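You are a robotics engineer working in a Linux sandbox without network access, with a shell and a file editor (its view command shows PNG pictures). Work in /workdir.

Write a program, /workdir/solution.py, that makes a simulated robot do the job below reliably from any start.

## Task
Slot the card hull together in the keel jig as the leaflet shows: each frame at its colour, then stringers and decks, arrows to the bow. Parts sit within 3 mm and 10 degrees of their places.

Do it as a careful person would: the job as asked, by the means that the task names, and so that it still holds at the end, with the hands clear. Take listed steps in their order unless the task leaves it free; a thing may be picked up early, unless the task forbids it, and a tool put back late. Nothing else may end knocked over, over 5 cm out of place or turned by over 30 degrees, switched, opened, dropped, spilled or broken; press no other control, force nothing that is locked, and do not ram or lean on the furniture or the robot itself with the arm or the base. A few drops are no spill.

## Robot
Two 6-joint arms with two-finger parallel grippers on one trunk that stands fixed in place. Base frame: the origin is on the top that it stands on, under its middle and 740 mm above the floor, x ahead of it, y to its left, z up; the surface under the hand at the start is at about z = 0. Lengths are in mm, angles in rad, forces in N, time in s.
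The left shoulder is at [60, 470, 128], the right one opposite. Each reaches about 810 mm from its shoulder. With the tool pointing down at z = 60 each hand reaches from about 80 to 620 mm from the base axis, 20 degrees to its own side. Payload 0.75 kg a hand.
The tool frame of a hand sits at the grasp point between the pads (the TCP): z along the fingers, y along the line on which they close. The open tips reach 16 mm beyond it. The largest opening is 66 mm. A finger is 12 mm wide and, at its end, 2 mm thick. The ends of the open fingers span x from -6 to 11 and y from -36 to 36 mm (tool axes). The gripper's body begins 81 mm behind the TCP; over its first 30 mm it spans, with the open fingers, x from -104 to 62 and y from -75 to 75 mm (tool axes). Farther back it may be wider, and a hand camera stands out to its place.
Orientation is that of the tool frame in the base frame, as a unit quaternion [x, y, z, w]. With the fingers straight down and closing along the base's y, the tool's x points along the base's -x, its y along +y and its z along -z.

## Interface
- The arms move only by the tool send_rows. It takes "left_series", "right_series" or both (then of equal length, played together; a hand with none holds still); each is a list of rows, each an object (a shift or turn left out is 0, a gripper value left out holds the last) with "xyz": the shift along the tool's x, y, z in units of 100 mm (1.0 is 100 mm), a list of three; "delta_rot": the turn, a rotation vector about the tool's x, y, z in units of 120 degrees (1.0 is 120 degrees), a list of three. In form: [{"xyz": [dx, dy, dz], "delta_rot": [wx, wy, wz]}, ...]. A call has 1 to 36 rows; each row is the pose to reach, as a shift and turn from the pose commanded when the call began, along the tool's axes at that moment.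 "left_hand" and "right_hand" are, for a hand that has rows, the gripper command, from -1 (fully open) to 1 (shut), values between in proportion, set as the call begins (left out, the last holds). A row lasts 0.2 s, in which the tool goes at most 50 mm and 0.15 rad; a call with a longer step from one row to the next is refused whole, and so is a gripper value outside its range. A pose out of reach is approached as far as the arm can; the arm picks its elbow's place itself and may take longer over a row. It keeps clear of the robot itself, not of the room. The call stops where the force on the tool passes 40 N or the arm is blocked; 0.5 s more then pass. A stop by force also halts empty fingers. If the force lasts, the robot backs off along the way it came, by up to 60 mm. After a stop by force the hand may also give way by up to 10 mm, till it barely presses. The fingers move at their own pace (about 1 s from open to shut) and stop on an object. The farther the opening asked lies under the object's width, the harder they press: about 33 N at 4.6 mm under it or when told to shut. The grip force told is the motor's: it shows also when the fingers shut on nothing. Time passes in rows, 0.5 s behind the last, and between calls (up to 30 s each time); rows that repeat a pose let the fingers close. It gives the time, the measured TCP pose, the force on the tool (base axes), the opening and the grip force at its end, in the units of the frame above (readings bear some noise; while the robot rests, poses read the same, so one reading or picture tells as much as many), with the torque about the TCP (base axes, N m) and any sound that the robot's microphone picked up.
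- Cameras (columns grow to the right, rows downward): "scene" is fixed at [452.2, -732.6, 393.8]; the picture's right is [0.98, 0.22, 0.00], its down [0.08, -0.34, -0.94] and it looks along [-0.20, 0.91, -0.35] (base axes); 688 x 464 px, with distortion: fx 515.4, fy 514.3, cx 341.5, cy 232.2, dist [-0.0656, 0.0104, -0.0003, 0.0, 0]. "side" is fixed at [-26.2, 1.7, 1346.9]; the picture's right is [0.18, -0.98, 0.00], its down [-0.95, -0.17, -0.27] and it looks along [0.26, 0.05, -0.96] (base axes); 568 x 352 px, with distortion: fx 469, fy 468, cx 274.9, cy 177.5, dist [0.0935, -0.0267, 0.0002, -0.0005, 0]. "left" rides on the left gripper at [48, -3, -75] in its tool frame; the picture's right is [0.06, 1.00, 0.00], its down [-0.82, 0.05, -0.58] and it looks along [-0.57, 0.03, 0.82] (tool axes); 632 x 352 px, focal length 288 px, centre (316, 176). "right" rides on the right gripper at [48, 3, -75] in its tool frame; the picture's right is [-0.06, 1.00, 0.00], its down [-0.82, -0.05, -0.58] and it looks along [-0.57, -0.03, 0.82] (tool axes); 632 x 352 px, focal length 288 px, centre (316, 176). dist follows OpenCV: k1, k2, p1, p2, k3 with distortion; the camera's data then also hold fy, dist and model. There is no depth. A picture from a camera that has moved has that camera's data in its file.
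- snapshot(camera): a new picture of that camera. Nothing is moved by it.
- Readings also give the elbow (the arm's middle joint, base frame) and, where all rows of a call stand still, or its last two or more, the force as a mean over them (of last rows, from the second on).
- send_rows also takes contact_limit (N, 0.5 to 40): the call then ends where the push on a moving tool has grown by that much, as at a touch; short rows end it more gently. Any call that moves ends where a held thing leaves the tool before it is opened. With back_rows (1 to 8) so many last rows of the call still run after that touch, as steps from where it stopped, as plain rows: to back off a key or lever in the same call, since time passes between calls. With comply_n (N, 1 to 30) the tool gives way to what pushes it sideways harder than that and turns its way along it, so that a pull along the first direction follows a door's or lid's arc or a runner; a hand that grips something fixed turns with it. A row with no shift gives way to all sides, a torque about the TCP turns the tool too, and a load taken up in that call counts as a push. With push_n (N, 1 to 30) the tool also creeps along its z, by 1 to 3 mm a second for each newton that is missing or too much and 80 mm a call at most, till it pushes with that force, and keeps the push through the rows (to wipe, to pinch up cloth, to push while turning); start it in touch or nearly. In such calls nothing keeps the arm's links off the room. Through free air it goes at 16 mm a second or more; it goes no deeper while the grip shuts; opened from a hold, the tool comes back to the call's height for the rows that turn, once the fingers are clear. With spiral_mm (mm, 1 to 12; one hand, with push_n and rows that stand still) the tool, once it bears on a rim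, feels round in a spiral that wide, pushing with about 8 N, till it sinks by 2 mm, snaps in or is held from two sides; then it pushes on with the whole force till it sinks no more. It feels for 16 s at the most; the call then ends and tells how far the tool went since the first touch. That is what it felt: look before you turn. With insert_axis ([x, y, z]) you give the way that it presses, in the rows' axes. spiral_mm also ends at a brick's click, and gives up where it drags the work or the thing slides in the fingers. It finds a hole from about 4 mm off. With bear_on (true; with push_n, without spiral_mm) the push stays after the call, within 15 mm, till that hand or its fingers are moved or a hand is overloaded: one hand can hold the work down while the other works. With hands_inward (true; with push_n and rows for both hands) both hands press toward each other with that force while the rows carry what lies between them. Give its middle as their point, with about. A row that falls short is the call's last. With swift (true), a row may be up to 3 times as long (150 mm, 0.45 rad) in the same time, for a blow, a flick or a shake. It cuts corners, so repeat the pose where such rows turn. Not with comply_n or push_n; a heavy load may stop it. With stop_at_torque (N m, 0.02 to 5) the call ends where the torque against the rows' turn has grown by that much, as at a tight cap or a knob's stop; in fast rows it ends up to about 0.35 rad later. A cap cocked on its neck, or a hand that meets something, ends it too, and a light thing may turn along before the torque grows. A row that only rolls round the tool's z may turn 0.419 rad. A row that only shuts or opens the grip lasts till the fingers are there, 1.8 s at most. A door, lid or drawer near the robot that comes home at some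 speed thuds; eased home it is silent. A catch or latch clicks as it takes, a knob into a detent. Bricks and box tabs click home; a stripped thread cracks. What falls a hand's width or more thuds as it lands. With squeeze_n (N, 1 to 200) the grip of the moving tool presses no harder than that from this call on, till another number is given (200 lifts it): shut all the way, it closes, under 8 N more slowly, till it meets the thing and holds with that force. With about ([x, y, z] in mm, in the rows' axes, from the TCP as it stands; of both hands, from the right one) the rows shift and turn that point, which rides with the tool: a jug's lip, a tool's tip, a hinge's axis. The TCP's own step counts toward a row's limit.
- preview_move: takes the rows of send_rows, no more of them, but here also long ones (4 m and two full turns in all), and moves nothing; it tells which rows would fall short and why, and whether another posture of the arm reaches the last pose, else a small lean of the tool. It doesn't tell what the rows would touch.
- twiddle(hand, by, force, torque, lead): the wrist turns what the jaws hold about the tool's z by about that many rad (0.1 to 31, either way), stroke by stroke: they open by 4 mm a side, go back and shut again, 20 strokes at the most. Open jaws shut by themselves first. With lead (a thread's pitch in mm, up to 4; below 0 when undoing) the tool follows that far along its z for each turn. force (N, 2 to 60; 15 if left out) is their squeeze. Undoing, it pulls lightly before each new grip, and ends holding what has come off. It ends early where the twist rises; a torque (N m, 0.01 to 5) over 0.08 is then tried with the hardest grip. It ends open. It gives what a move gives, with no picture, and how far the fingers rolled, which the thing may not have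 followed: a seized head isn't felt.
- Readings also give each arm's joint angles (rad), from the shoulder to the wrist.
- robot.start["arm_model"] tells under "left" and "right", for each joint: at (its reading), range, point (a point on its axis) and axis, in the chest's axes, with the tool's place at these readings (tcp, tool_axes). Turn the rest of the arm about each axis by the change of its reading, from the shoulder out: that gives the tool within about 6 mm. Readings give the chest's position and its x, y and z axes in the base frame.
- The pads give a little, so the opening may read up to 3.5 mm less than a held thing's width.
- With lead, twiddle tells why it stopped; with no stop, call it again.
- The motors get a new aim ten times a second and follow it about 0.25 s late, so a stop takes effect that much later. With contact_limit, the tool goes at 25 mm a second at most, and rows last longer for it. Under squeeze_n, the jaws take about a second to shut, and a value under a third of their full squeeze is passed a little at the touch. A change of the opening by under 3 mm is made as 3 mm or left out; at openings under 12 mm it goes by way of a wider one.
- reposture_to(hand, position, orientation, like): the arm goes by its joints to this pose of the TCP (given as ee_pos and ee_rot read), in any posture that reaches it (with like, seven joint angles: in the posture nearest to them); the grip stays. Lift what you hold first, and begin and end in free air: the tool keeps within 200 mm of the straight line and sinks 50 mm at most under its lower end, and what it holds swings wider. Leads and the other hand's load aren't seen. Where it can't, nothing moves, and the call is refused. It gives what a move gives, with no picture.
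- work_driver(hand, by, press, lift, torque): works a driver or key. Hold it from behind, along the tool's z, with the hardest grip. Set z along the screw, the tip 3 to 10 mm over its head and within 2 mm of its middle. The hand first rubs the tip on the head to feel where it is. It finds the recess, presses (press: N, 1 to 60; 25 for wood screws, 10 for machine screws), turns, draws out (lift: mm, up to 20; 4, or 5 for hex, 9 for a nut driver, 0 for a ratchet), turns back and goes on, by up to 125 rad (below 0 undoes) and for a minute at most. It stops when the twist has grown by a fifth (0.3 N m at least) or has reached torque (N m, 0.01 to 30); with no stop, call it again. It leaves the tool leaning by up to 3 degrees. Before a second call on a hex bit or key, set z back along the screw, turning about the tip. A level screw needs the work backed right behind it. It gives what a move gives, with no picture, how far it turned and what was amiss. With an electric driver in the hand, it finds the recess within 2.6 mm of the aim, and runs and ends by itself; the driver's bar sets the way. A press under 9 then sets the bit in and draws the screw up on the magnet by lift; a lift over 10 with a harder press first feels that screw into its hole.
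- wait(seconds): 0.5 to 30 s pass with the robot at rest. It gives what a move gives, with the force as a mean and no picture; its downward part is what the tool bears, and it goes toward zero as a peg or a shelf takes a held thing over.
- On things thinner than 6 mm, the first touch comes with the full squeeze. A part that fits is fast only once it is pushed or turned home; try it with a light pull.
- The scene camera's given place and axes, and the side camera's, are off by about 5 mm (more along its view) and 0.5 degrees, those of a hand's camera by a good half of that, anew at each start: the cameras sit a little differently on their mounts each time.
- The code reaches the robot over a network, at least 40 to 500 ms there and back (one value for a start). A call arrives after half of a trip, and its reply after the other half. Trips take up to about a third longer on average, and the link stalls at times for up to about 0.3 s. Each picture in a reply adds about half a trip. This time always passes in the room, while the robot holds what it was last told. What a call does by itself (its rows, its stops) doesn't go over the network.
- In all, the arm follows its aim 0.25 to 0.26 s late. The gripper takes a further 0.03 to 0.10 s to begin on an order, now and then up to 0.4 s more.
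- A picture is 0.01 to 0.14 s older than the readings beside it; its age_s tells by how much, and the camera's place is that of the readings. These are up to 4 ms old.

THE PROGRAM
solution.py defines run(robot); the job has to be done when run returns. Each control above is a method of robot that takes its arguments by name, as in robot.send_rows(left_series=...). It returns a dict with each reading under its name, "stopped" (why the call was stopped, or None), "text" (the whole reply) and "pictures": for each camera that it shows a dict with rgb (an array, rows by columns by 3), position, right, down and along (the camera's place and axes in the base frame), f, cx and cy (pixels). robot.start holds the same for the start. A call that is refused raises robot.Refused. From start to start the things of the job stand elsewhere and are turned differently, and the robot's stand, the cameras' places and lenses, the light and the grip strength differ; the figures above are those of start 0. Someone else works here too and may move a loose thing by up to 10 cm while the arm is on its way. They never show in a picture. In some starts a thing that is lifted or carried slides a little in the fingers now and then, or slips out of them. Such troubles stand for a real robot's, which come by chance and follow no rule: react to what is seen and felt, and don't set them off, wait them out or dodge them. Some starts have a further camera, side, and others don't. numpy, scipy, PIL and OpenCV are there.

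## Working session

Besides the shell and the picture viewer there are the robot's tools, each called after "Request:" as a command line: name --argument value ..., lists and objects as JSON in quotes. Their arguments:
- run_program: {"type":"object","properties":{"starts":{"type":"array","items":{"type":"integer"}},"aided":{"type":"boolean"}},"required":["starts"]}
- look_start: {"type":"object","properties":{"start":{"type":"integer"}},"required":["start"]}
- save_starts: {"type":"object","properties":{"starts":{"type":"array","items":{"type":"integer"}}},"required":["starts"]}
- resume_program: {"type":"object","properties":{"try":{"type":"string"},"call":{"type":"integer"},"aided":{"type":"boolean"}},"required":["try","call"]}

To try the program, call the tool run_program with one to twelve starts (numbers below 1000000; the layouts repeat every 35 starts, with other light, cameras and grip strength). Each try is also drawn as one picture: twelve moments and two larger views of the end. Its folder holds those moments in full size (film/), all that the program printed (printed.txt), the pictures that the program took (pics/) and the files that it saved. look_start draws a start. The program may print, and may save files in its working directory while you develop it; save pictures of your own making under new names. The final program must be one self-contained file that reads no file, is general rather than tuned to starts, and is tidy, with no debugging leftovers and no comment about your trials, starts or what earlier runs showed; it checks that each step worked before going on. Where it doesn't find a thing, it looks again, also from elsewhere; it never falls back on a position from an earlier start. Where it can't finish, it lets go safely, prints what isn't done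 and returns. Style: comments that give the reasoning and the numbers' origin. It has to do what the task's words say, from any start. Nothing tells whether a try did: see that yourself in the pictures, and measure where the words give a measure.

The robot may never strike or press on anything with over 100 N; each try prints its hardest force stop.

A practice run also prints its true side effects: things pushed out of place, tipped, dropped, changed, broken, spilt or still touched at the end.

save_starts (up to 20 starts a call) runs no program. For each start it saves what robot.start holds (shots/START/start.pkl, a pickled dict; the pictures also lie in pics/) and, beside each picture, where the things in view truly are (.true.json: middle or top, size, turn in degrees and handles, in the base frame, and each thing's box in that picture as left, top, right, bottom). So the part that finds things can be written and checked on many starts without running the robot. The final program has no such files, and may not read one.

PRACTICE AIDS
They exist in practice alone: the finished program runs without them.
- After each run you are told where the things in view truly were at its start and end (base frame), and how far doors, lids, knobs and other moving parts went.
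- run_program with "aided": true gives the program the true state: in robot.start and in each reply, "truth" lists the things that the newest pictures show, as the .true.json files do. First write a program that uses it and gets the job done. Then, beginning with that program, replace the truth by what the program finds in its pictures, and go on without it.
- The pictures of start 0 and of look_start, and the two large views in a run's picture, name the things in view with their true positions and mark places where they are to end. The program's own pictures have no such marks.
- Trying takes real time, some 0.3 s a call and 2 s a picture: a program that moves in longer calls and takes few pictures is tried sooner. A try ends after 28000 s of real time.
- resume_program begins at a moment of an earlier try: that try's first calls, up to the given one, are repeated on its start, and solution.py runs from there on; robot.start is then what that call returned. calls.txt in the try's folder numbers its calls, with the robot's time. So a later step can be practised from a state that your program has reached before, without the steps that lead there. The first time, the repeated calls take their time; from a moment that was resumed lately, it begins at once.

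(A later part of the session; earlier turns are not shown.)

Request:
run_program --starts '[75,137,38,53,44,49,37,99,46,63,41,66]'

```text
start 75: the program ran to its end; ended at 859 s after 572 calls; force stops 0; side effects: none; picture: runs/027_start75/film.png
truly, at the start (base frame, mm): keel middle [473.0, 75.0, 36.0], turned -90.0 degrees; red frame middle [335.0, 30.0, 31.0], turned -90.0 degrees; orange frame middle [335.0, 190.0, 31.0], turned -90.0 degrees; yellow frame middle [335.0, -50.0, 31.0], turned -90.0 degrees; green frame middle [335.0, 110.0, 31.0], turned -90.0 degrees; teal frame middle [335.0, 230.0, 31.0], turned -90.0 degrees; blue frame middle [335.0, -90.0, 31.0], turned -90.0 degrees; purple frame middle [335.0, 150.0, 31.0], turned -90.0 degrees; pink frame middle [335.0, -10.0, 31.0], turned -90.0 degrees; black frame middle [335.0, 70.0, 31.0], turned -90.0 degrees; stringer middle [409.0, 70.0, 14.0], turned -90.0 degrees; stringer middle [441.0, 70.0, 14.0], turned -90.0 degrees; bow deck middle [357.0, -222.0, 10.0], turned 157.0 degrees; fore deck middle [377.0, 471.0, 10.0], turned -110.0 degrees; middle deck middle [153.0, -208.0, 10.0], turned -66.0 degrees; stern deck middle [149.0, 327.0, 10.0], turned 8.0 degrees
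truly, at the end (base frame, mm): keel middle [217.0, 76.0, 44.0], turned -90.0 degrees; red frame middle [217.0, 221.0, 41.0], turned -90.0 degrees; orange frame middle [217.0, 179.0, 41.0], turned -90.0 degrees; yellow frame middle [217.0, 137.0, 41.0], turned -90.0 degrees; green frame middle [217.0, 95.0, 41.0], turned -90.0 degrees; teal frame middle [217.0, 53.0, 41.0], turned -90.0 degrees; blue frame middle [217.0, 11.0, 41.0], turned -90.0 degrees; purple frame middle [217.0, -31.0, 41.0], turned -89.0 degrees; pink frame middle [217.0, -73.0, 41.0], turned -90.0 degrees; black frame middle [217.0, -115.0, 41.0], turned -90.0 degrees; stringer middle [239.0, 32.0, 58.0], turned -90.0 degrees; stringer middle [195.0, 32.0, 58.0], turned -90.0 degrees; bow deck middle [216.0, 232.0, 76.0], turned -90.0 degrees; fore deck middle [216.0, 116.0, 76.0], turned -90.0 degrees; middle deck middle [217.0, 11.0, 76.0], turned -90.0 degrees; stern deck middle [216.0, -83.0, 76.0], turned -90.0 degrees
The hull is built.
real 1182 cpu 87 sim 859.3

start 137: the program ran to its end; ended at 1014 s after 624 calls; force stops 0; side effects: none; picture: runs/027_start137/film.png
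truly, at the start (base frame, mm): keel middle [473.0, 25.0, 36.0], turned -90.0 degrees; red frame middle [335.0, -20.0, 31.0], turned -90.0 degrees; orange frame middle [335.0, 140.0, 31.0], turned -90.0 degrees; yellow frame middle [335.0, -100.0, 31.0], turned -90.0 degrees; green frame middle [335.0, 60.0, 31.0], turned -90.0 degrees; teal frame middle [335.0, 180.0, 31.0], turned -90.0 degrees; blue frame middle [335.0, -140.0, 31.0], turned -90.0 degrees; purple frame middle [335.0, 100.0, 31.0], turned -90.0 degrees; pink frame middle [335.0, -60.0, 31.0], turned -90.0 degrees; black frame middle [335.0, 20.0, 31.0], turned -90.0 degrees; stringer middle [409.0, 20.0, 14.0], turned -90.0 degrees; stringer middle [441.0, 20.0, 14.0], turned -90.0 degrees; bow deck middle [354.0, -195.0, 10.0], turned -1.0 degrees; fore deck middle [435.0, 345.0, 10.0], turned -170.0 degrees; middle deck middle [24.0, -270.0, 10.0], turned -37.0 degrees; stern deck middle [91.0, 325.0, 10.0], turned -176.0 degrees
truly, at the end (base frame, mm): keel middle [217.0, 26.0, 44.0], turned -90.0 degrees; red frame middle [217.0, 171.0, 41.0], turned -90.0 degrees; orange frame middle [217.0, 129.0, 41.0], turned -90.0 degrees; yellow frame middle [217.0, 87.0, 41.0], turned -89.0 degrees; green frame middle [217.0, 45.0, 41.0], turned -90.0 degrees; teal frame middle [217.0, 3.0, 41.0], turned -90.0 degrees; blue frame middle [217.0, -39.0, 41.0], turned -90.0 degrees; purple frame middle [217.0, -81.0, 41.0], turned -90.0 degrees; pink frame middle [217.0, -123.0, 41.0], turned -90.0 degrees; black frame middle [217.0, -165.0, 41.0], turned -90.0 degrees; stringer middle [239.0, -17.0, 58.0], turned -90.0 degrees; stringer middle [195.0, -18.0, 58.0], turned -90.0 degrees; bow deck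 middle [216.0, 182.0, 76.0], turned -90.0 degrees; fore deck middle [216.0, 66.0, 76.0], turned -90.0 degrees; middle deck middle [217.0, -40.0, 76.0], turned -90.0 degrees; stern deck middle [217.0, -134.0, 76.0], turned -90.0 degrees
A step failed: the middle deck is not where it was.
A step failed: the stern deck has swung too far in the fingers.
A step failed: the stern deck has swung too far in the fingers.
The hull is built.
real 1370 cpu 87 sim 1013.7

start 38: the program ran to its end; ended at 984 s after 562 calls; force stops 0; side effects: none; picture: runs/027_start38/film.png
truly, at the start (base frame, mm): keel middle [473.0, 25.0, 36.0], turned -90.0 degrees; red frame middle [335.0, -20.0, 31.0], turned -90.0 degrees; orange frame middle [335.0, 140.0, 31.0], turned -90.0 degrees; yellow frame middle [335.0, -100.0, 31.0], turned -90.0 degrees; green frame middle [335.0, 60.0, 31.0], turned -90.0 degrees; teal frame middle [335.0, 180.0, 31.0], turned -90.0 degrees; blue frame middle [335.0, -140.0, 31.0], turned -90.0 degrees; purple frame middle [335.0, 100.0, 31.0], turned -90.0 degrees; pink frame middle [335.0, -60.0, 31.0], turned -90.0 degrees; black frame middle [335.0, 20.0, 31.0], turned -90.0 degrees; stringer middle [409.0, 20.0, 14.0], turned -90.0 degrees; stringer middle [441.0, 20.0, 14.0], turned -90.0 degrees; bow deck middle [415.0, -253.0, 10.0], turned -90.0 degrees; fore deck middle [422.0, 339.0, 10.0], turned -13.0 degrees; middle deck middle [202.0, -298.0, 10.0], turned 104.0 degrees; stern deck middle [168.0, 317.0, 10.0], turned 33.0 degrees
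truly, at the end (base frame, mm): keel middle [217.0, 24.0, 44.0], turned -90.0 degrees; red frame middle [217.0, 170.0, 41.0], turned -90.0 degrees; orange frame middle [217.0, 128.0, 41.0], turned -90.0 degrees; yellow frame middle [217.0, 85.0, 41.0], turned -90.0 degrees; green frame middle [217.0, 43.0, 41.0], turned -90.0 degrees; teal frame middle [217.0, 1.0, 41.0], turned -90.0 degrees; blue frame middle [217.0, -41.0, 41.0], turned -90.0 degrees; purple frame middle [217.0, -83.0, 41.0], turned -90.0 degrees; pink frame middle [217.0, -125.0, 41.0], turned -90.0 degrees; black frame middle [217.0, -167.0, 41.0], turned -90.0 degrees; stringer middle [239.0, -20.0, 58.0], turned -90.0 degrees; stringer middle [195.0, -20.0, 58.0], turned -90.0 degrees; bow deck middle [217.0, 180.0, 76.0], turned -90.0 degrees; fore deck middle [217.0, 64.0, 76.0], turned -90.0 degrees; middle deck middle [217.0, -40.0, 76.0], turned -90.0 degrees; stern deck middle [217.0, -135.0, 76.0], turned -90.0 degrees
The hull is built.
real 1320 cpu 81 sim 983.7

start 53: the program ran to its end; ended at 949 s after 606 calls; force stops 0; side effects: none; picture: runs/027_start53/film.png
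truly, at the start (base frame, mm): keel middle [473.0, 25.0, 36.0], turned -90.0 degrees; red frame middle [335.0, -20.0, 31.0], turned -90.0 degrees; orange frame middle [335.0, 140.0, 31.0], turned -90.0 degrees; yellow frame middle [335.0, -100.0, 31.0], turned -90.0 degrees; green frame middle [335.0, 60.0, 31.0], turned -90.0 degrees; teal frame middle [335.0, 180.0, 31.0], turned -90.0 degrees; blue frame middle [335.0, -140.0, 31.0], turned -90.0 degrees; purple frame middle [335.0, 100.0, 31.0], turned -90.0 degrees; pink frame middle [335.0, -60.0, 31.0], turned -90.0 degrees; black frame middle [335.0, 20.0, 31.0], turned -90.0 degrees; stringer middle [409.0, 13.0, 14.0], turned -90.0 degrees; stringer middle [441.0, 20.0, 14.0], turned -90.0 degrees; bow deck middle [370.0, -261.0, 10.0], turned 144.0 degrees; fore deck middle [395.0, 329.0, 10.0], turned -58.0 degrees; middle deck middle [119.0, -274.0, 10.0], turned -27.0 degrees; stern deck middle [165.0, 328.0, 10.0], turned -5.0 degrees
truly, at the end (base frame, mm): keel middle [217.0, 26.0, 44.0], turned -90.0 degrees; red frame middle [217.0, 171.0, 41.0], turned -90.0 degrees; orange frame middle [217.0, 129.0, 41.0], turned -90.0 degrees; yellow frame middle [217.0, 87.0, 41.0], turned -90.0 degrees; green frame middle [217.0, 45.0, 41.0], turned -90.0 degrees; teal frame middle [217.0, 3.0, 41.0], turned -90.0 degrees; blue frame middle [217.0, -39.0, 41.0], turned -90.0 degrees; purple frame middle [217.0, -81.0, 41.0], turned -90.0 degrees; pink frame middle [217.0, -123.0, 41.0], turned -90.0 degrees; black frame middle [217.0, -165.0, 41.0], turned -90.0 degrees; stringer middle [239.0, -19.0, 58.0], turned -90.0 degrees; stringer middle [195.0, -19.0, 58.0], turned -90.0 degrees; bow deck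 middle [217.0, 182.0, 76.0], turned -90.0 degrees; fore deck middle [216.0, 66.0, 76.0], turned -90.0 degrees; middle deck middle [216.0, -40.0, 76.0], turned -90.0 degrees; stern deck middle [217.0, -133.0, 76.0], turned -90.0 degrees
The hull is built.
real 1334 cpu 74 sim 948.9

start 44: the program ran to its end; ended at 1039 s after 584 calls; force stops 0; side effects: none; picture: runs/027_start44/film.png
truly, at the start (base frame, mm): keel middle [473.0, 25.0, 36.0], turned -90.0 degrees; red frame middle [335.0, -20.0, 31.0], turned -90.0 degrees; orange frame middle [335.0, 140.0, 31.0], turned -90.0 degrees; yellow frame middle [335.0, -100.0, 31.0], turned -90.0 degrees; green frame middle [335.0, 60.0, 31.0], turned -90.0 degrees; teal frame middle [335.0, 180.0, 31.0], turned -90.0 degrees; blue frame middle [335.0, -140.0, 31.0], turned -90.0 degrees; purple frame middle [335.0, 100.0, 31.0], turned -90.0 degrees; pink frame middle [335.0, -60.0, 31.0], turned -90.0 degrees; black frame middle [335.0, 20.0, 31.0], turned -90.0 degrees; stringer middle [409.0, 20.0, 14.0], turned -90.0 degrees; stringer middle [441.0, 20.0, 14.0], turned -90.0 degrees; bow deck middle [373.0, -280.0, 10.0], turned 114.0 degrees; fore deck middle [283.0, 355.0, 10.0], turned 72.0 degrees; middle deck middle [138.0, -257.0, 10.0], turned 74.0 degrees; stern deck middle [119.0, 285.0, 10.0], turned -108.0 degrees
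truly, at the end (base frame, mm): keel middle [217.0, 25.0, 44.0], turned -90.0 degrees; red frame middle [217.0, 170.0, 41.0], turned -90.0 degrees; orange frame middle [217.0, 128.0, 41.0], turned -90.0 degrees; yellow frame middle [217.0, 86.0, 41.0], turned -89.0 degrees; green frame middle [217.0, 44.0, 41.0], turned -89.0 degrees; teal frame middle [217.0, 2.0, 41.0], turned -89.0 degrees; blue frame middle [217.0, -40.0, 41.0], turned -89.0 degrees; purple frame middle [217.0, -82.0, 41.0], turned -89.0 degrees; pink frame middle [217.0, -124.0, 41.0], turned -89.0 degrees; black frame middle [217.0, -166.0, 41.0], turned -90.0 degrees; stringer middle [239.0, -19.0, 58.0], turned -90.0 degrees; stringer middle [195.0, -19.0, 58.0], turned -90.0 degrees; bow deck middle [217.0, 181.0, 76.0], turned -90.0 degrees; fore deck middle [217.0, 65.0, 76.0], turned -90.0 degrees; middle deck middle [217.0, -40.0, 76.0], turned -90.0 degrees; stern deck middle [217.0, -134.0, 76.0], turned -90.0 degrees
The hull is built.
real 1378 cpu 75 sim 1038.5

start 49: the program ran to its end; ended at 1142 s after 650 calls; force stops 0; side effects: none; picture: runs/027_start49/film.png
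truly, at the start (base frame, mm): keel middle [473.0, 25.0, 36.0], turned -90.0 degrees; red frame middle [335.0, -20.0, 31.0], turned -90.0 degrees; orange frame middle [335.0, 140.0, 31.0], turned -90.0 degrees; yellow frame middle [335.0, -100.0, 31.0], turned -90.0 degrees; green frame middle [335.0, 60.0, 31.0], turned -90.0 degrees; teal frame middle [335.0, 180.0, 31.0], turned -90.0 degrees; blue frame middle [335.0, -140.0, 31.0], turned -90.0 degrees; purple frame middle [335.0, 100.0, 31.0], turned -90.0 degrees; pink frame middle [335.0, -60.0, 31.0], turned -90.0 degrees; black frame middle [335.0, 20.0, 31.0], turned -90.0 degrees; stringer middle [409.0, 20.0, 14.0], turned -90.0 degrees; stringer middle [441.0, 20.0, 14.0], turned -90.0 degrees; bow deck middle [347.0, -299.0, 10.0], turned 59.0 degrees; fore deck middle [465.0, 347.0, 10.0], turned -23.0 degrees; middle deck middle [87.0, -269.0, 10.0], turned 120.0 degrees; stern deck middle [110.0, 294.0, 10.0], turned 114.0 degrees
truly, at the end (base frame, mm): keel middle [217.0, 25.0, 44.0], turned -90.0 degrees; red frame middle [217.0, 170.0, 41.0], turned -90.0 degrees; orange frame middle [217.0, 128.0, 41.0], turned -89.0 degrees; yellow frame middle [217.0, 86.0, 41.0], turned -90.0 degrees; green frame middle [217.0, 44.0, 41.0], turned -90.0 degrees; teal frame middle [217.0, 2.0, 41.0], turned -90.0 degrees; blue frame middle [217.0, -40.0, 41.0], turned -90.0 degrees; purple frame middle [217.0, -82.0, 41.0], turned -90.0 degrees; pink frame middle [217.0, -124.0, 41.0], turned -90.0 degrees; black frame middle [217.0, -166.0, 41.0], turned -90.0 degrees; stringer middle [239.0, -19.0, 58.0], turned -90.0 degrees; stringer middle [195.0, -19.0, 58.0], turned -90.0 degrees; bow deck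 middle [217.0, 181.0, 76.0], turned -90.0 degrees; fore deck middle [217.0, 65.0, 76.0], turned -90.0 degrees; middle deck middle [217.0, -40.0, 76.0], turned -90.0 degrees; stern deck middle [217.0, -134.0, 76.0], turned -90.0 degrees
The hull is built.
real 1584 cpu 100 sim 1141.9

start 37: the program ran to its end; ended at 1193 s after 617 calls; force stops 0; side effects: none; picture: runs/027_start37/film.png
truly, at the start (base frame, mm): keel middle [523.0, 25.0, 36.0], turned -90.0 degrees; red frame middle [385.0, -20.0, 31.0], turned -90.0 degrees; orange frame middle [385.0, 140.0, 31.0], turned -90.0 degrees; yellow frame middle [385.0, -100.0, 31.0], turned -90.0 degrees; green frame middle [385.0, 60.0, 31.0], turned -90.0 degrees; teal frame middle [385.0, 180.0, 31.0], turned -90.0 degrees; blue frame middle [385.0, -140.0, 31.0], turned -90.0 degrees; purple frame middle [385.0, 100.0, 31.0], turned -90.0 degrees; pink frame middle [385.0, -60.0, 31.0], turned -90.0 degrees; black frame middle [385.0, 20.0, 31.0], turned -90.0 degrees; stringer middle [459.0, 20.0, 14.0], turned -90.0 degrees; stringer middle [491.0, 20.0, 14.0], turned -90.0 degrees; bow deck middle [284.0, -304.0, 10.0], turned -78.0 degrees; fore deck middle [474.0, 383.0, 10.0], turned 86.0 degrees; middle deck middle [94.0, -96.0, 10.0], turned 78.0 degrees; stern deck middle [187.0, 273.0, 10.0], turned -9.0 degrees
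truly, at the end (base frame, mm): keel middle [267.0, 26.0, 44.0], turned -90.0 degrees; red frame middle [267.0, 171.0, 41.0], turned -90.0 degrees; orange frame middle [267.0, 129.0, 41.0], turned -90.0 degrees; yellow frame middle [267.0, 87.0, 41.0], turned -90.0 degrees; green frame middle [267.0, 45.0, 41.0], turned -90.0 degrees; teal frame middle [267.0, 3.0, 41.0], turned -90.0 degrees; blue frame middle [267.0, -39.0, 41.0], turned -90.0 degrees; purple frame middle [267.0, -81.0, 41.0], turned -91.0 degrees; pink frame middle [267.0, -123.0, 41.0], turned -90.0 degrees; black frame middle [267.0, -165.0, 41.0], turned -90.0 degrees; stringer middle [289.0, -19.0, 58.0], turned -90.0 degrees; stringer middle [245.0, -19.0, 58.0], turned -90.0 degrees; bow deck middle [267.0, 181.0, 76.0], turned -90.0 degrees; fore deck middle [267.0, 65.0, 76.0], turned -90.0 degrees; middle deck middle [267.0, -40.0, 76.0], turned -90.0 degrees; stern deck middle [267.0, -133.0, 76.0], turned -90.0 degrees
The hull is built.
real 1502 cpu 98 sim 1192.9

start 99: the program ran to its end; ended at 1008 s after 625 calls; force stops 0; side effects: none; picture: runs/027_start99/film.png
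truly, at the start (base frame, mm): keel middle [523.0, 25.0, 36.0], turned -90.0 degrees; red frame middle [385.0, -20.0, 31.0], turned -90.0 degrees; orange frame middle [385.0, 140.0, 31.0], turned -90.0 degrees; yellow frame middle [385.0, -100.0, 31.0], turned -90.0 degrees; green frame middle [385.0, 60.0, 31.0], turned -90.0 degrees; teal frame middle [385.0, 180.0, 31.0], turned -90.0 degrees; blue frame middle [385.0, -140.0, 31.0], turned -90.0 degrees; purple frame middle [385.0, 100.0, 31.0], turned -90.0 degrees; pink frame middle [385.0, -60.0, 31.0], turned -90.0 degrees; black frame middle [385.0, 20.0, 31.0], turned -90.0 degrees; stringer middle [459.0, 20.0, 14.0], turned -90.0 degrees; stringer middle [491.0, 20.0, 14.0], turned -90.0 degrees; bow deck middle [368.0, -294.0, 10.0], turned 12.0 degrees; fore deck middle [354.0, 350.0, 10.0], turned 113.0 degrees; middle deck middle [206.0, -307.0, 10.0], turned 140.0 degrees; stern deck middle [144.0, 310.0, 10.0], turned 4.0 degrees
truly, at the end (base frame, mm): keel middle [267.0, 26.0, 44.0], turned -90.0 degrees; red frame middle [267.0, 171.0, 41.0], turned -90.0 degrees; orange frame middle [267.0, 129.0, 41.0], turned -88.0 degrees; yellow frame middle [267.0, 86.0, 41.0], turned -90.0 degrees; green frame middle [267.0, 44.0, 41.0], turned -90.0 degrees; teal frame middle [267.0, 3.0, 41.0], turned -90.0 degrees; blue frame middle [267.0, -40.0, 41.0], turned -90.0 degrees; purple frame middle [267.0, -81.0, 41.0], turned -91.0 degrees; pink frame middle [267.0, -124.0, 41.0], turned -91.0 degrees; black frame middle [267.0, -165.0, 41.0], turned -90.0 degrees; stringer middle [289.0, -18.0, 58.0], turned -90.0 degrees; stringer middle [245.0, -18.0, 58.0], turned -90.0 degrees; bow deck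 middle [267.0, 182.0, 76.0], turned -90.0 degrees; fore deck middle [267.0, 65.0, 76.0], turned -90.0 degrees; middle deck middle [267.0, -40.0, 76.0], turned -90.0 degrees; stern deck middle [267.0, -133.0, 76.0], turned -90.0 degrees
The hull is built.
real 1383 cpu 91 sim 1007.7

start 46: the program ran to its end; ended at 796 s after 584 calls; force stops 0; side effects: none; picture: runs/027_start46/film.png
truly, at the start (base frame, mm): keel middle [523.0, 125.0, 36.0], turned -90.0 degrees; red frame middle [385.0, 80.0, 31.0], turned -90.0 degrees; orange frame middle [385.0, 240.0, 31.0], turned -90.0 degrees; yellow frame middle [385.0, 0.0, 31.0], turned -90.0 degrees; green frame middle [385.0, 160.0, 31.0], turned -90.0 degrees; teal frame middle [385.0, 280.0, 31.0], turned -90.0 degrees; blue frame middle [385.0, -40.0, 31.0], turned -90.0 degrees; purple frame middle [385.0, 200.0, 31.0], turned -90.0 degrees; pink frame middle [385.0, 40.0, 31.0], turned -90.0 degrees; black frame middle [385.0, 120.0, 31.0], turned -90.0 degrees; stringer middle [459.0, 120.0, 14.0], turned -90.0 degrees; stringer middle [491.0, 120.0, 14.0], turned -90.0 degrees; bow deck middle [432.0, -119.0, 10.0], turned -126.0 degrees; fore deck middle [398.0, 387.0, 10.0], turned 173.0 degrees; middle deck middle [147.0, -146.0, 10.0], turned 6.0 degrees; stern deck middle [209.0, 389.0, 10.0], turned 137.0 degrees
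truly, at the end (base frame, mm): keel middle [267.0, 125.0, 44.0], turned -90.0 degrees; red frame middle [267.0, 270.0, 41.0], turned -90.0 degrees; orange frame middle [267.0, 228.0, 41.0], turned -90.0 degrees; yellow frame middle [267.0, 186.0, 41.0], turned -87.0 degrees; green frame middle [267.0, 144.0, 41.0], turned -87.0 degrees; teal frame middle [267.0, 102.0, 41.0], turned -87.0 degrees; blue frame middle [267.0, 60.0, 41.0], turned -89.0 degrees; purple frame middle [267.0, 18.0, 41.0], turned -91.0 degrees; pink frame middle [267.0, -24.0, 41.0], turned -91.0 degrees; black frame middle [267.0, -66.0, 41.0], turned -90.0 degrees; stringer middle [289.0, 81.0, 58.0], turned -90.0 degrees; stringer middle [245.0, 80.0, 58.0], turned -90.0 degrees; bow deck middle [267.0, 280.0, 76.0], turned -90.0 degrees; fore deck middle [267.0, 164.0, 76.0], turned -90.0 degrees; middle deck middle [267.0, 59.0, 76.0], turned -90.0 degrees; stern deck middle [267.0, -34.0, 76.0], turned -90.0 degrees
A step failed: the fore deck is not where it was.
The hull is built.
real 1159 cpu 86 sim 795.9

start 63: the program ran to its end; ended at 843 s after 550 calls; force stops 0; side effects: none; picture: runs/027_start63/film.png
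truly, at the start (base frame, mm): keel middle [473.0, 125.0, 36.0], turned -90.0 degrees; red frame middle [335.0, 80.0, 31.0], turned -90.0 degrees; orange frame middle [335.0, 240.0, 31.0], turned -90.0 degrees; yellow frame middle [335.0, 0.0, 31.0], turned -90.0 degrees; green frame middle [335.0, 160.0, 31.0], turned -90.0 degrees; teal frame middle [335.0, 280.0, 31.0], turned -90.0 degrees; blue frame middle [335.0, -40.0, 31.0], turned -90.0 degrees; purple frame middle [335.0, 200.0, 31.0], turned -90.0 degrees; pink frame middle [335.0, 40.0, 31.0], turned -90.0 degrees; black frame middle [335.0, 120.0, 31.0], turned -90.0 degrees; stringer middle [409.0, 120.0, 14.0], turned -90.0 degrees; stringer middle [441.0, 120.0, 14.0], turned -90.0 degrees; bow deck middle [257.0, -171.0, 10.0], turned -141.0 degrees; fore deck middle [241.0, 428.0, 10.0], turned -175.0 degrees; middle deck middle [98.0, -141.0, 10.0], turned 76.0 degrees; stern deck middle [66.0, 299.0, 10.0], turned -89.0 degrees
truly, at the end (base frame, mm): keel middle [217.0, 125.0, 44.0], turned -90.0 degrees; red frame middle [217.0, 270.0, 41.0], turned -90.0 degrees; orange frame middle [217.0, 228.0, 41.0], turned -89.0 degrees; yellow frame middle [217.0, 186.0, 41.0], turned -89.0 degrees; green frame middle [217.0, 144.0, 41.0], turned -89.0 degrees; teal frame middle [217.0, 102.0, 41.0], turned -88.0 degrees; blue frame middle [217.0, 60.0, 41.0], turned -89.0 degrees; purple frame middle [217.0, 18.0, 41.0], turned -89.0 degrees; pink frame middle [217.0, -24.0, 41.0], turned -90.0 degrees; black frame middle [217.0, -66.0, 41.0], turned -90.0 degrees; stringer middle [239.0, 82.0, 58.0], turned -90.0 degrees; stringer middle [195.0, 82.0, 58.0], turned -90.0 degrees; bow deck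 middle [216.0, 282.0, 76.0], turned -90.0 degrees; fore deck middle [217.0, 166.0, 76.0], turned -90.0 degrees; middle deck middle [217.0, 61.0, 76.0], turned -90.0 degrees; stern deck middle [217.0, -34.0, 76.0], turned -90.0 degrees
The hull is built.
real 1179 cpu 85 sim 843.0

start 41: the program ran to its end; ended at 896 s after 569 calls; force stops 0; side effects: none; picture: runs/027_start41/film.png
truly, at the start (base frame, mm): keel middle [473.0, 25.0, 36.0], turned -90.0 degrees; red frame middle [335.0, -20.0, 31.0], turned -90.0 degrees; orange frame middle [335.0, 140.0, 31.0], turned -90.0 degrees; yellow frame middle [335.0, -100.0, 31.0], turned -90.0 degrees; green frame middle [335.0, 60.0, 31.0], turned -90.0 degrees; teal frame middle [335.0, 180.0, 31.0], turned -90.0 degrees; blue frame middle [335.0, -140.0, 31.0], turned -90.0 degrees; purple frame middle [335.0, 100.0, 31.0], turned -90.0 degrees; pink frame middle [335.0, -60.0, 31.0], turned -90.0 degrees; black frame middle [335.0, 20.0, 31.0], turned -90.0 degrees; stringer middle [409.0, 20.0, 14.0], turned -90.0 degrees; stringer middle [441.0, 20.0, 14.0], turned -90.0 degrees; bow deck middle [327.0, -238.0, 10.0], turned -56.0 degrees; fore deck middle [361.0, 383.0, 10.0], turned 96.0 degrees; middle deck middle [135.0, -231.0, 10.0], turned 111.0 degrees; stern deck middle [194.0, 359.0, 10.0], turned 145.0 degrees
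truly, at the end (base frame, mm): keel middle [217.0, 25.0, 44.0], turned -90.0 degrees; red frame middle [217.0, 170.0, 41.0], turned -90.0 degrees; orange frame middle [217.0, 128.0, 41.0], turned -90.0 degrees; yellow frame middle [217.0, 86.0, 41.0], turned -89.0 degrees; green frame middle [217.0, 44.0, 41.0], turned -88.0 degrees; teal frame middle [217.0, 2.0, 41.0], turned -87.0 degrees; blue frame middle [217.0, -40.0, 41.0], turned -87.0 degrees; purple frame middle [217.0, -82.0, 41.0], turned -90.0 degrees; pink frame middle [217.0, -124.0, 41.0], turned -90.0 degrees; black frame middle [217.0, -166.0, 41.0], turned -90.0 degrees; stringer middle [239.0, -19.0, 58.0], turned -90.0 degrees; stringer middle [195.0, -19.0, 58.0], turned -90.0 degrees; bow deck middle [217.0, 181.0, 76.0], turned -90.0 degrees; fore deck middle [217.0, 65.0, 76.0], turned -90.0 degrees; middle deck middle [217.0, -40.0, 76.0], turned -90.0 degrees; stern deck middle [217.0, -134.0, 76.0], turned -90.0 degrees
The hull is built.
real 1242 cpu 84 sim 895.5

start 66: the program ran to its end; ended at 1056 s after 602 calls; force stops 0; side effects: none; picture: runs/027_start66/film.png
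truly, at the start (base frame, mm): keel middle [523.0, 75.0, 36.0], turned -90.0 degrees; red frame middle [385.0, 30.0, 31.0], turned -90.0 degrees; orange frame middle [385.0, 190.0, 31.0], turned -90.0 degrees; yellow frame middle [385.0, -50.0, 31.0], turned -90.0 degrees; green frame middle [385.0, 110.0, 31.0], turned -90.0 degrees; teal frame middle [385.0, 230.0, 31.0], turned -90.0 degrees; blue frame middle [385.0, -90.0, 31.0], turned -90.0 degrees; purple frame middle [385.0, 150.0, 31.0], turned -90.0 degrees; pink frame middle [385.0, -10.0, 31.0], turned -90.0 degrees; black frame middle [385.0, 70.0, 31.0], turned -90.0 degrees; stringer middle [459.0, 70.0, 14.0], turned -90.0 degrees; stringer middle [491.0, 70.0, 14.0], turned -90.0 degrees; bow deck middle [423.0, -235.0, 10.0], turned -128.0 degrees; fore deck middle [409.0, 358.0, 10.0], turned -60.0 degrees; middle deck middle [182.0, -245.0, 10.0], turned 65.0 degrees; stern deck middle [255.0, 394.0, 10.0], turned 92.0 degrees
truly, at the end (base frame, mm): keel middle [267.0, 75.0, 44.0], turned -90.0 degrees; red frame middle [267.0, 220.0, 41.0], turned -90.0 degrees; orange frame middle [267.0, 178.0, 41.0], turned -90.0 degrees; yellow frame middle [267.0, 136.0, 41.0], turned -90.0 degrees; green frame middle [267.0, 94.0, 41.0], turned -90.0 degrees; teal frame middle [267.0, 52.0, 41.0], turned -90.0 degrees; blue frame middle [267.0, 10.0, 41.0], turned -90.0 degrees; purple frame middle [267.0, -32.0, 41.0], turned -90.0 degrees; pink frame middle [267.0, -74.0, 41.0], turned -90.0 degrees; black frame middle [267.0, -116.0, 41.0], turned -91.0 degrees; stringer middle [289.0, 30.0, 58.0], turned -90.0 degrees; stringer middle [245.0, 32.0, 58.0], turned -90.0 degrees; bow deck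 middle [267.0, 231.0, 76.0], turned -90.0 degrees; fore deck middle [267.0, 115.0, 76.0], turned -90.0 degrees; middle deck middle [268.0, 9.0, 76.0], turned -90.0 degrees; stern deck middle [267.0, -84.0, 76.0], turned -90.0 degrees
The hull is built.
real 1395 cpu 87 sim 1055.7
```

```bash
cd /workdir; cp dev/hull.py dev/hull_027.py; cp dev/hull.py solution.py; cp -r src src_027; grep -v "spot\|arrow" runs/027_start137/log.txt | cut -c1-190 | sed -n '/APPROACH.*stern/,$p' | head -48
```

```text
APPROACH [c550] left stern deck  grasp [ 0.  10.   8.5] z [-0.33, 0.09, -0.94]
   880.7 c551 l  4 to [-225.8  257.8  123.7] miss [ 0.7 -1.   0.7 -0.   0.   0.1] open 66.1 grip 0.0 F [-2. 13. -2.]
      see 230l 0.80/129 0.1s (0.3 0.1) | stern 0.81/118 by [ 0.3  0.1  0.  -0.   0.  -0. ] at [-244.4  304.4    0.2] -86.2
   883.8 c553 l  9 to [-236.1  296.7   47.4] miss [ 0.4  0.6  0.2 -0.1 -0.   0. ] open 42.0 grip 0.2 F [ 1. -1.  8.]
      see 231l 0.86/25 0.0s (0.3 0.1) | stern 0.81/166 by [ 0.1 -0.1 -0.1 -0.  -0.1 -0. ] at [-244.5  304.3    0.2] -86.2
   886.0 c555 l  5 to [-236.1  296.6   22.4] miss [ 0.4 -0.1 -0.8 -0.  -0.4  0.2] open 42.0 grip 0.0 F [ 1. -3.  7.]
      see 232l 0.86/29 0.0s (0.1 0.0)
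   888.4 c557 l  6 to [-237.   296.5   21.3] miss [-0.4 -0.5  0.  -0.1  0.1  0.1] open 17.4 grip 12.2 F [-1.  4.  0.]
LIFT [c557] left stern deck
   890.7 c558 l  7 to [-237.4  276.    44.3] miss [-1.2 -0.8 -0.5  0.   0.  -0.1] open 17.4 grip 11.9 F [-1. 13. -2.]
   893.3 c559 l  8 to [-230.8  240.   133.7] miss [-0.3 -0.2 -1.  -0.1  0.4 -0.1] open 17.4 grip 11.4 F [ -1.   1. -10.]
      see 233l 0.69/87 0.1s (0.2 0.2) | stern 0.80/156 by [-4.1  0.1  0.6  0.   0.3 -0.3] at [-239.7  254.1  111.8] -101.2
      ->  at [-239.7  254.1  111.8] -101.2
TROUBLE the stern deck has swung too far in the fingers
RECOVER [c560] stern deck
FIT_IN [c560] stern deck
TROUBLE the stern deck has swung too far in the fingers
RECOVER [c560] stern deck
PUT_BACK [c560] stern deck
RELEASE [c560] stern deck
   897.1 c561 r 10 to [ -73.7 -314.2  216.1] miss [ 0.9  0.9  1.3  0.4 -0.3  0.1] open 66.1 grip 0.0 F [ 2.  3. -6.]
   898.3 c562 l  2 to [-225.9  233.3  133.6] miss [-0.2  0.2 -0.3  0.   0.2  0.2] open 17.4 grip 12.2 F [-4. 13. -4.]
   903.6 c563 l 22 to [-236.1  276.6   24.4] miss [-0.1 -0.9  0.4 -0.1 -0.2 -0.1] open 17.4 grip 13.0 F [-1. -2.  8.]
   905.6 c564 l  6 to [-236.3  275.7   24.8] miss [-0.3 -0.1  0.   0.   0.   0. ] open 30.2 grip 0.0 F [-0.  6. -1.]
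   908.5 c565 l 10 to [-226.7  233.2  133.7] miss [-1.2 -0.6 -0.7  0.4  0.5 -0.2] open 30.2 grip 0.0 F [  1.  -0. -10.]
FIT_IN [c565] stern deck
LOCATE [c565] stern deck
INSPECT [c565] stern deck
   914.3 c566 l 23 to [-181.5  216.9  144.9] miss [-0.3 -0.1  0.5  0.  -0.1  0. ] open 66.1 grip 0.0 F [-6. 11. -6.]
      see 234l 0.86/72 0.0s (0.1 0.1)
      see 234l 0.86/70 0.1s (0.6 0.1) | stern 0.78/115 by [ -6.3   0.1   0.1  -0.    0.  -14.4] at [-244.7  290.6    0.2] -100.6
      see 234l 0.86/72 0.1s (0.4 0.0) | stern 0.81/126 by [-1.2 -1.5  0.   0.  -0.   1.2] at [-244.8  291.     0. ] -101.1
      see 234l 0.86/60 0.1s (0.9 0.0) | stern 0.40/111 by [ 1.5  1.8 -0.  -0.  -0.   0.6] at [-225.5  287.1   -0. ] 78.3
      see 234l 0.86/72 0.1s (0.1 0.0) | stern 0.36/124 by [-1.2  2.   0.   0.  -0.   5.9] at [-236.6  279.9    0. ] -6.4
      see 234l 0.86/72 0.1s (0.9 0.1) | stern 0.41/113 by [ 1.5  0.6 -0.   0.   0.  -3.8] at [-233.2  296.9   -0. ] 163.9
      see 234l 0.86/72 0.1s (0.3 0.0) | stern 0.32/118 by [-3.   1.5 -0.   0.  -0.   1. ] at [-245.6  286.9   -0. ] 78.7
      ->  at [-244.8  291.     0. ] -101.1
APPROACH [c567] left stern deck  grasp [ 0.  10.   8.5] z [0.0, -0.34, -0.94]
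   920.8 c568 l  8 to [-211.2  210.3  126. ] miss [-0.2 -1.1  0.8 -0.3  0.1 -0.2] open 66.1 grip 0.1 F [-0. -2.  8.]
      see 235l  0.0s (0.2 0.0) | stern 0.81/105 by [ 0.3  0.   0.  -0.  -0.  -0.1] at [-244.8  290.7    0.1] -101.2
   924.2 c570 l 11 to [-232.8  288.3   49.5] miss [ 0.2 -0.8 -0.4  0.1  0.   0.1] open 42.0 grip 0.0 F [  6. -13.  -1.]
      see 236l  0.0s (0.6 0.0) | stern 0.81/146 by [-0.2 -0.  -0.1 -0.  -0.   0. ] at [-244.8  290.9   -0. ] -101.2
   926.5 c572 l  5 to [-232.7  288.5   24.5] miss [ 0.2 -0.6  0.1 -0.  -0.1  0.6] open 42.0 grip 0.0 F [ 2. -1. 10.]
      see 237l  0.0s (0.3 0.1)
   928.8 c574 l  6 to [-233.5  289.    24.6] miss [ 0.  -1.2  0.   0.1 -0.  -0. ] open 23.2 grip 12.4 F [-0. -0. -0.]
LIFT [c574] left stern deck
   930.8 c575 l  5 to [-233.5  283.9   47.6] miss [ 0.6 -1.6 -0.2 -0.1 -0.3 -0.1] open 23.2 grip 12.1 F [-3.  8. -1.]
   933.5 c576 l 10 to [-214.8  213.7  136. ] miss [ 0.4  1.   0.5 -0.2 -0.4 -0.1] open 23.2 grip 12.1 F [-6. 12. -6.]
```

```bash
cd /workdir; cat src/c_view.py
```

```text
# ---------------------------------------------------------------- pictures

NEAR = 8.0  # nothing nearer to a camera is drawn
# From the logarithms of red, green and blue to brightness and two hues. A shadow changes only the first.
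HUES = np.array([[1, 1, 1], [1, -1, 0], [1, 1, -2]]) / np.sqrt([[3], [2], [6]])


def hues_of(rgb):
    return (np.log(np.add(rgb, 10.0)) @ HUES.T).astype(np.float32)


def cut_near(corners):
    kept = []
    for a, b in zip(corners, np.roll(corners, -1, 0)):
        if a[2] >= NEAR:
            kept.append(a)
        if (a[2] >= NEAR) != (b[2] >= NEAR):
            kept.append(a + (b - a) * (NEAR - a[2]) / (b[2] - a[2]))
    return np.array(kept)


def sample(image, pixels):
    return cv2.remap(image, pixels.astype(np.float32), None, cv2.INTER_LINEAR, borderMode=cv2.BORDER_REPLICATE)


class Picture:
    """A picture freed from its lens's distortion."""

    def __init__(self, data):
        self.focal, self.centre = data['f'], np.array([data['cx'], data['cy']]) - 0.5
        self.read = pose(from_quaternion(quaternion(np.array([data['right'], data['down'], data['along']]).T)),
                         data['position'])
        self.rgb = np.ascontiguousarray(data['rgb'])
        if data.get('dist') is not None:
            lens, ideal = (np.array([[self.focal, 0, self.centre[0]], [0, fy, self.centre[1]], [0, 0, 1]])
                           for fy in (data.get('fy', self.focal), self.focal))
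            self.rgb = cv2.undistort(self.rgb, lens, np.array(data['dist'], float), None, ideal)
        self.size = np.array(self.rgb.shape[1::-1])
        self.smooth = cv2.GaussianBlur(self.rgb.astype(np.float32), (0, 0), 0.6)
        self.hues = hues_of(self.smooth)

    def pixels(self, points):
        return self.focal * points[..., :2] / np.maximum(points[..., 2:], NEAR) + self.centre

    def slopes(self, points, normals):
        """How far the pictures of points move along the normals under a twist in the camera's axes."""
        j = self.focal / points[:, 2:] * np.c_[normals, -np.sum(normals * points[:, :2], 1) / points[:, 2]]
        return np.c_[j, np.cross(points, j)]

    def steps(self, pixels, normals, expected, reach):
        """The four likeliest steps of colour within reach along each normal: offsets and weights.

        expected holds the step that the model predicts, or zeros where it can't tell.
        """
        t = np.arange(-reach - 1, reach + 1.01, 0.5)
        line = pixels[:, None] + t[:, None] * normals[:, None]
        beside = (normals[:, ::-1] * (1.2, -1.2))[:, None]
        colour = sum(sample(self.smooth, line + k * beside) for k in (-1, 0, 1)) / 3
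        rise = colour[:, 4:] - colour[:, :-4]
        # Hue counts for more than brightness, which shadows change too.
        relative = rise / (cv2.blur(colour, (9, 1))[:, 2:-2] + 10) @ HUES.T * (0.5, 1.5, 1.5)
        expected = expected * (0.3, 1.5, 1.5)
        size, wanted = norm(relative, axis=2), norm(expected, axis=1, keepdims=True)
        likeness = np.einsum('nsk,nk->ns', relative, expected) / np.maximum(size * wanted, 1e-9)
        weight = np.where(wanted > 0.2, np.clip(1.2 * likeness + 0.3, 0, 1), 0.5) * size**2 / (size**2 + 0.12**2)
        height = norm(rise @ HUES.T * (0.7, 1.3, 1.3), axis=2)
        a, b, c = height[:, :-2], height[:, 1:-1], height[:, 2:]
        weight = np.where((b >= a) & (b > c), weight[:, 1:-1], 0)
        offset = t[3:-3] + np.clip(0.25 * (a - c) / np.minimum(a - 2 * b + c, -1e-9), -0.5, 0.5)
        best = np.argsort(-weight, 1)[:, :4]
        return np.take_along_axis(offset, best, 1), np.take_along_axis(weight, best, 1)


def match(offsets, weights, width):
    """Shares each model edge out among the steps near it. Gives where it is drawn to, and how firmly."""
    share = weights * np.exp(-0.5 * (offsets / width) ** 2)
    total = share.sum(1)
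    return (share * offsets).sum(1) / np.maximum(total, 1e-9), total / (total + 0.15)


class Drawing:
    """What a camera would see of some shapes: the face and its nearness (1 / depth) at each pixel."""

    def __init__(self, picture, camera, items):
        self.picture = picture
        self.items = [(shape, inv(camera) @ place) for shape, place in items]
        self.firsts = np.cumsum([0] + [len(shape.faces) for shape, _ in items])
        self.face = np.full(picture.size[::-1], -1, np.int32)
        self.near = np.zeros(picture.size[::-1], np.float32)
        for first, (shape, place) in zip(self.firsts, self.items):
            self.draw(first, shape, place)
        # The last entry of each table stands for the pixels that show nothing.
        lit = [shape.colours * (0.6 + 0.4 * np.clip(shape.normals @ place[2, :3], -0.3, 1))[:, None]
               for shape, place in items]
        self.hues = hues_of(np.vstack(lit + [(0, 0, 0)]))
        self.paints = np.array([paint for shape, _ in items for paint in shape.paints] + ['none'])
        self.owner = np.r_[np.repeat(np.arange(len(items)), np.diff(self.firsts)), -1]

    def draw(self, first, shape, place):
        picture, heads = self.picture, shape.cuts[:-1]
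        corners, normals = carry(place, shape.corners), shape.normals @ place[:3, :3].T
        planes, pixels = np.sum(normals * corners[heads], 1), picture.pixels(corners)
        nearest, farthest = np.minimum.reduceat(corners[:, 2], heads), np.maximum.reduceat(corners[:, 2], heads)
        inside = ((np.maximum.reduceat(pixels, heads) > 0) & (np.minimum.reduceat(pixels, heads) < picture.size)).all(1)
        xs, ys = (((np.arange(n) - c) / picture.focal).astype(np.float32) for n, c in zip(picture.size, picture.centre))
        for k in np.flatnonzero((planes < -0.5) & (farthest > NEAR) & (inside | (nearest < NEAR))):
            own = slice(*shape.cuts[k:k + 2])
            outline = pixels[own] if nearest[k] >= NEAR else picture.pixels(cut_near(corners[own]))
            x0, y0 = np.maximum(outline.min(0), 0).astype(int)
            x1, y1 = np.minimum(outline.max(0) + 2, picture.size).astype(int)
            if x1 <= x0 or y1 <= y0:
                continue
            mask = np.zeros((y1 - y0, x1 - x0), np.uint8)
            cv2.fillPoly(mask, [np.round((outline - (x0, y0)) * 16).astype(np.int32)], 1, shift=4)
            a, b, c = (normals[k] / (planes[k] + shape.lifts[k])).tolist()
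            near = np.minimum(a * xs[x0:x1] + (b * ys[y0:y1, None] + c), 1 / max(float(nearest[k]) - 2, NEAR))
            mask = mask.view(bool) & (near > self.near[y0:y1, x0:x1])
            np.copyto(self.near[y0:y1, x0:x1], near, where=mask)
            self.face[y0:y1, x0:x1][mask] = first + k

    def surface(self, pitch):
        """Pixels on a grid that show a known paint: their faces, and their points in the camera's axes."""
        rows, columns = np.nonzero((self.paints != 'none')[self.face[::pitch, ::pitch]])
        rows, columns = rows * pitch, columns * pitch
        rays = np.c_[(np.c_[columns, rows] - self.picture.centre) / self.picture.focal, np.ones(len(rows))]
        return self.face[rows, columns], rays / self.near[rows, columns, None]

    def edges(self, index, pitch=5.0):
        """Points on the visible edges of one item: in its own axes, as pixels, with the edges' normals
        in the picture, the steps of colour to expect there and the number of points on the same edge."""
        (shape, place), picture = self.items[index], self.picture
        a, b = carry(place, shape.starts), carry(place, shape.ends)
        normals = shape.normals[shape.between]
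        facing = np.sum(normals @ place[:3, :3].T * a[:, None], 2) < 0
        marked = (np.sum(normals[:, 0] * normals[:, 1], 1) < 0.8) | (shape.between[:, 0] == shape.between[:, 1])
        shown = np.flatnonzero(((facing[:, 0] != facing[:, 1]) | (facing[:, 0] & marked))
                               & (np.maximum(a[:, 2], b[:, 2]) > NEAR))
        a, b = a[shown], b[shown]
        depth = b[:, 2:] - a[:, 2:]
        cut = a + (b - a) * (NEAR - a[:, 2:]) / np.where(np.abs(depth) < 1e-9, 1e-9, depth)
        a, b = np.where(a[:, 2:] < NEAR, cut, a), np.where(b[:, 2:] < NEAR, cut, b)
        start, run = picture.pixels(a), picture.pixels(b) - picture.pixels(a)
        length = norm(run, axis=1)
        count = np.where(length < 3.5, 0, np.maximum(1, (length - 2) // pitch)).astype(int)
        i = np.repeat(np.arange(len(shown)), count)
        along = (np.arange(len(i)) - np.repeat(np.cumsum(count) - count, count) + 0.5) / count[i]
        pixels = start[i] + run[i] * along[:, None]
        inside = ((pixels > 3) & (pixels < picture.size - 4)).all(1)
        i, along, pixels = i[inside], along[inside], pixels[inside]
        across = run[i, ::-1] * (-1, 1) / length[i, None]
        along = along / b[i, 2] / (along / b[i, 2] + (1 - along) / a[i, 2])  # from the picture into space
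        points = a[i] + (b - a)[i] * along[:, None]
        # An edge shows if one of its own faces lies beside it, and nothing nearer on the other side.
        sides = [tuple(np.round(pixels + k * across).astype(int).T[::-1]) for k in (-1.6, 1.6)]
        left, right = (self.face[side] for side in sides)
        own = [(shape.between[shown[i]] + self.firsts[index] == face[:, None]).any(1) for face in (left, right)]
        behind = [self.near[side] < 1 / (0.97 * points[:, 2] - 2) for side in sides]
        seen = (left != right) & (own[0] | own[1]) & (own[0] | behind[0]) & (own[1] | behind[1])
        paints = self.paints[np.array([left, right])]
        told = (paints != 'none').all(0) & (paints[0] != paints[1])
        expected = (self.hues[right] - self.hues[left]) * told[:, None]
        fellows = np.bincount(i[seen], minlength=len(shown))[i]
        return [v[seen] for v in (carry(inv(place), points), pixels, across, expected, fellows)]
```

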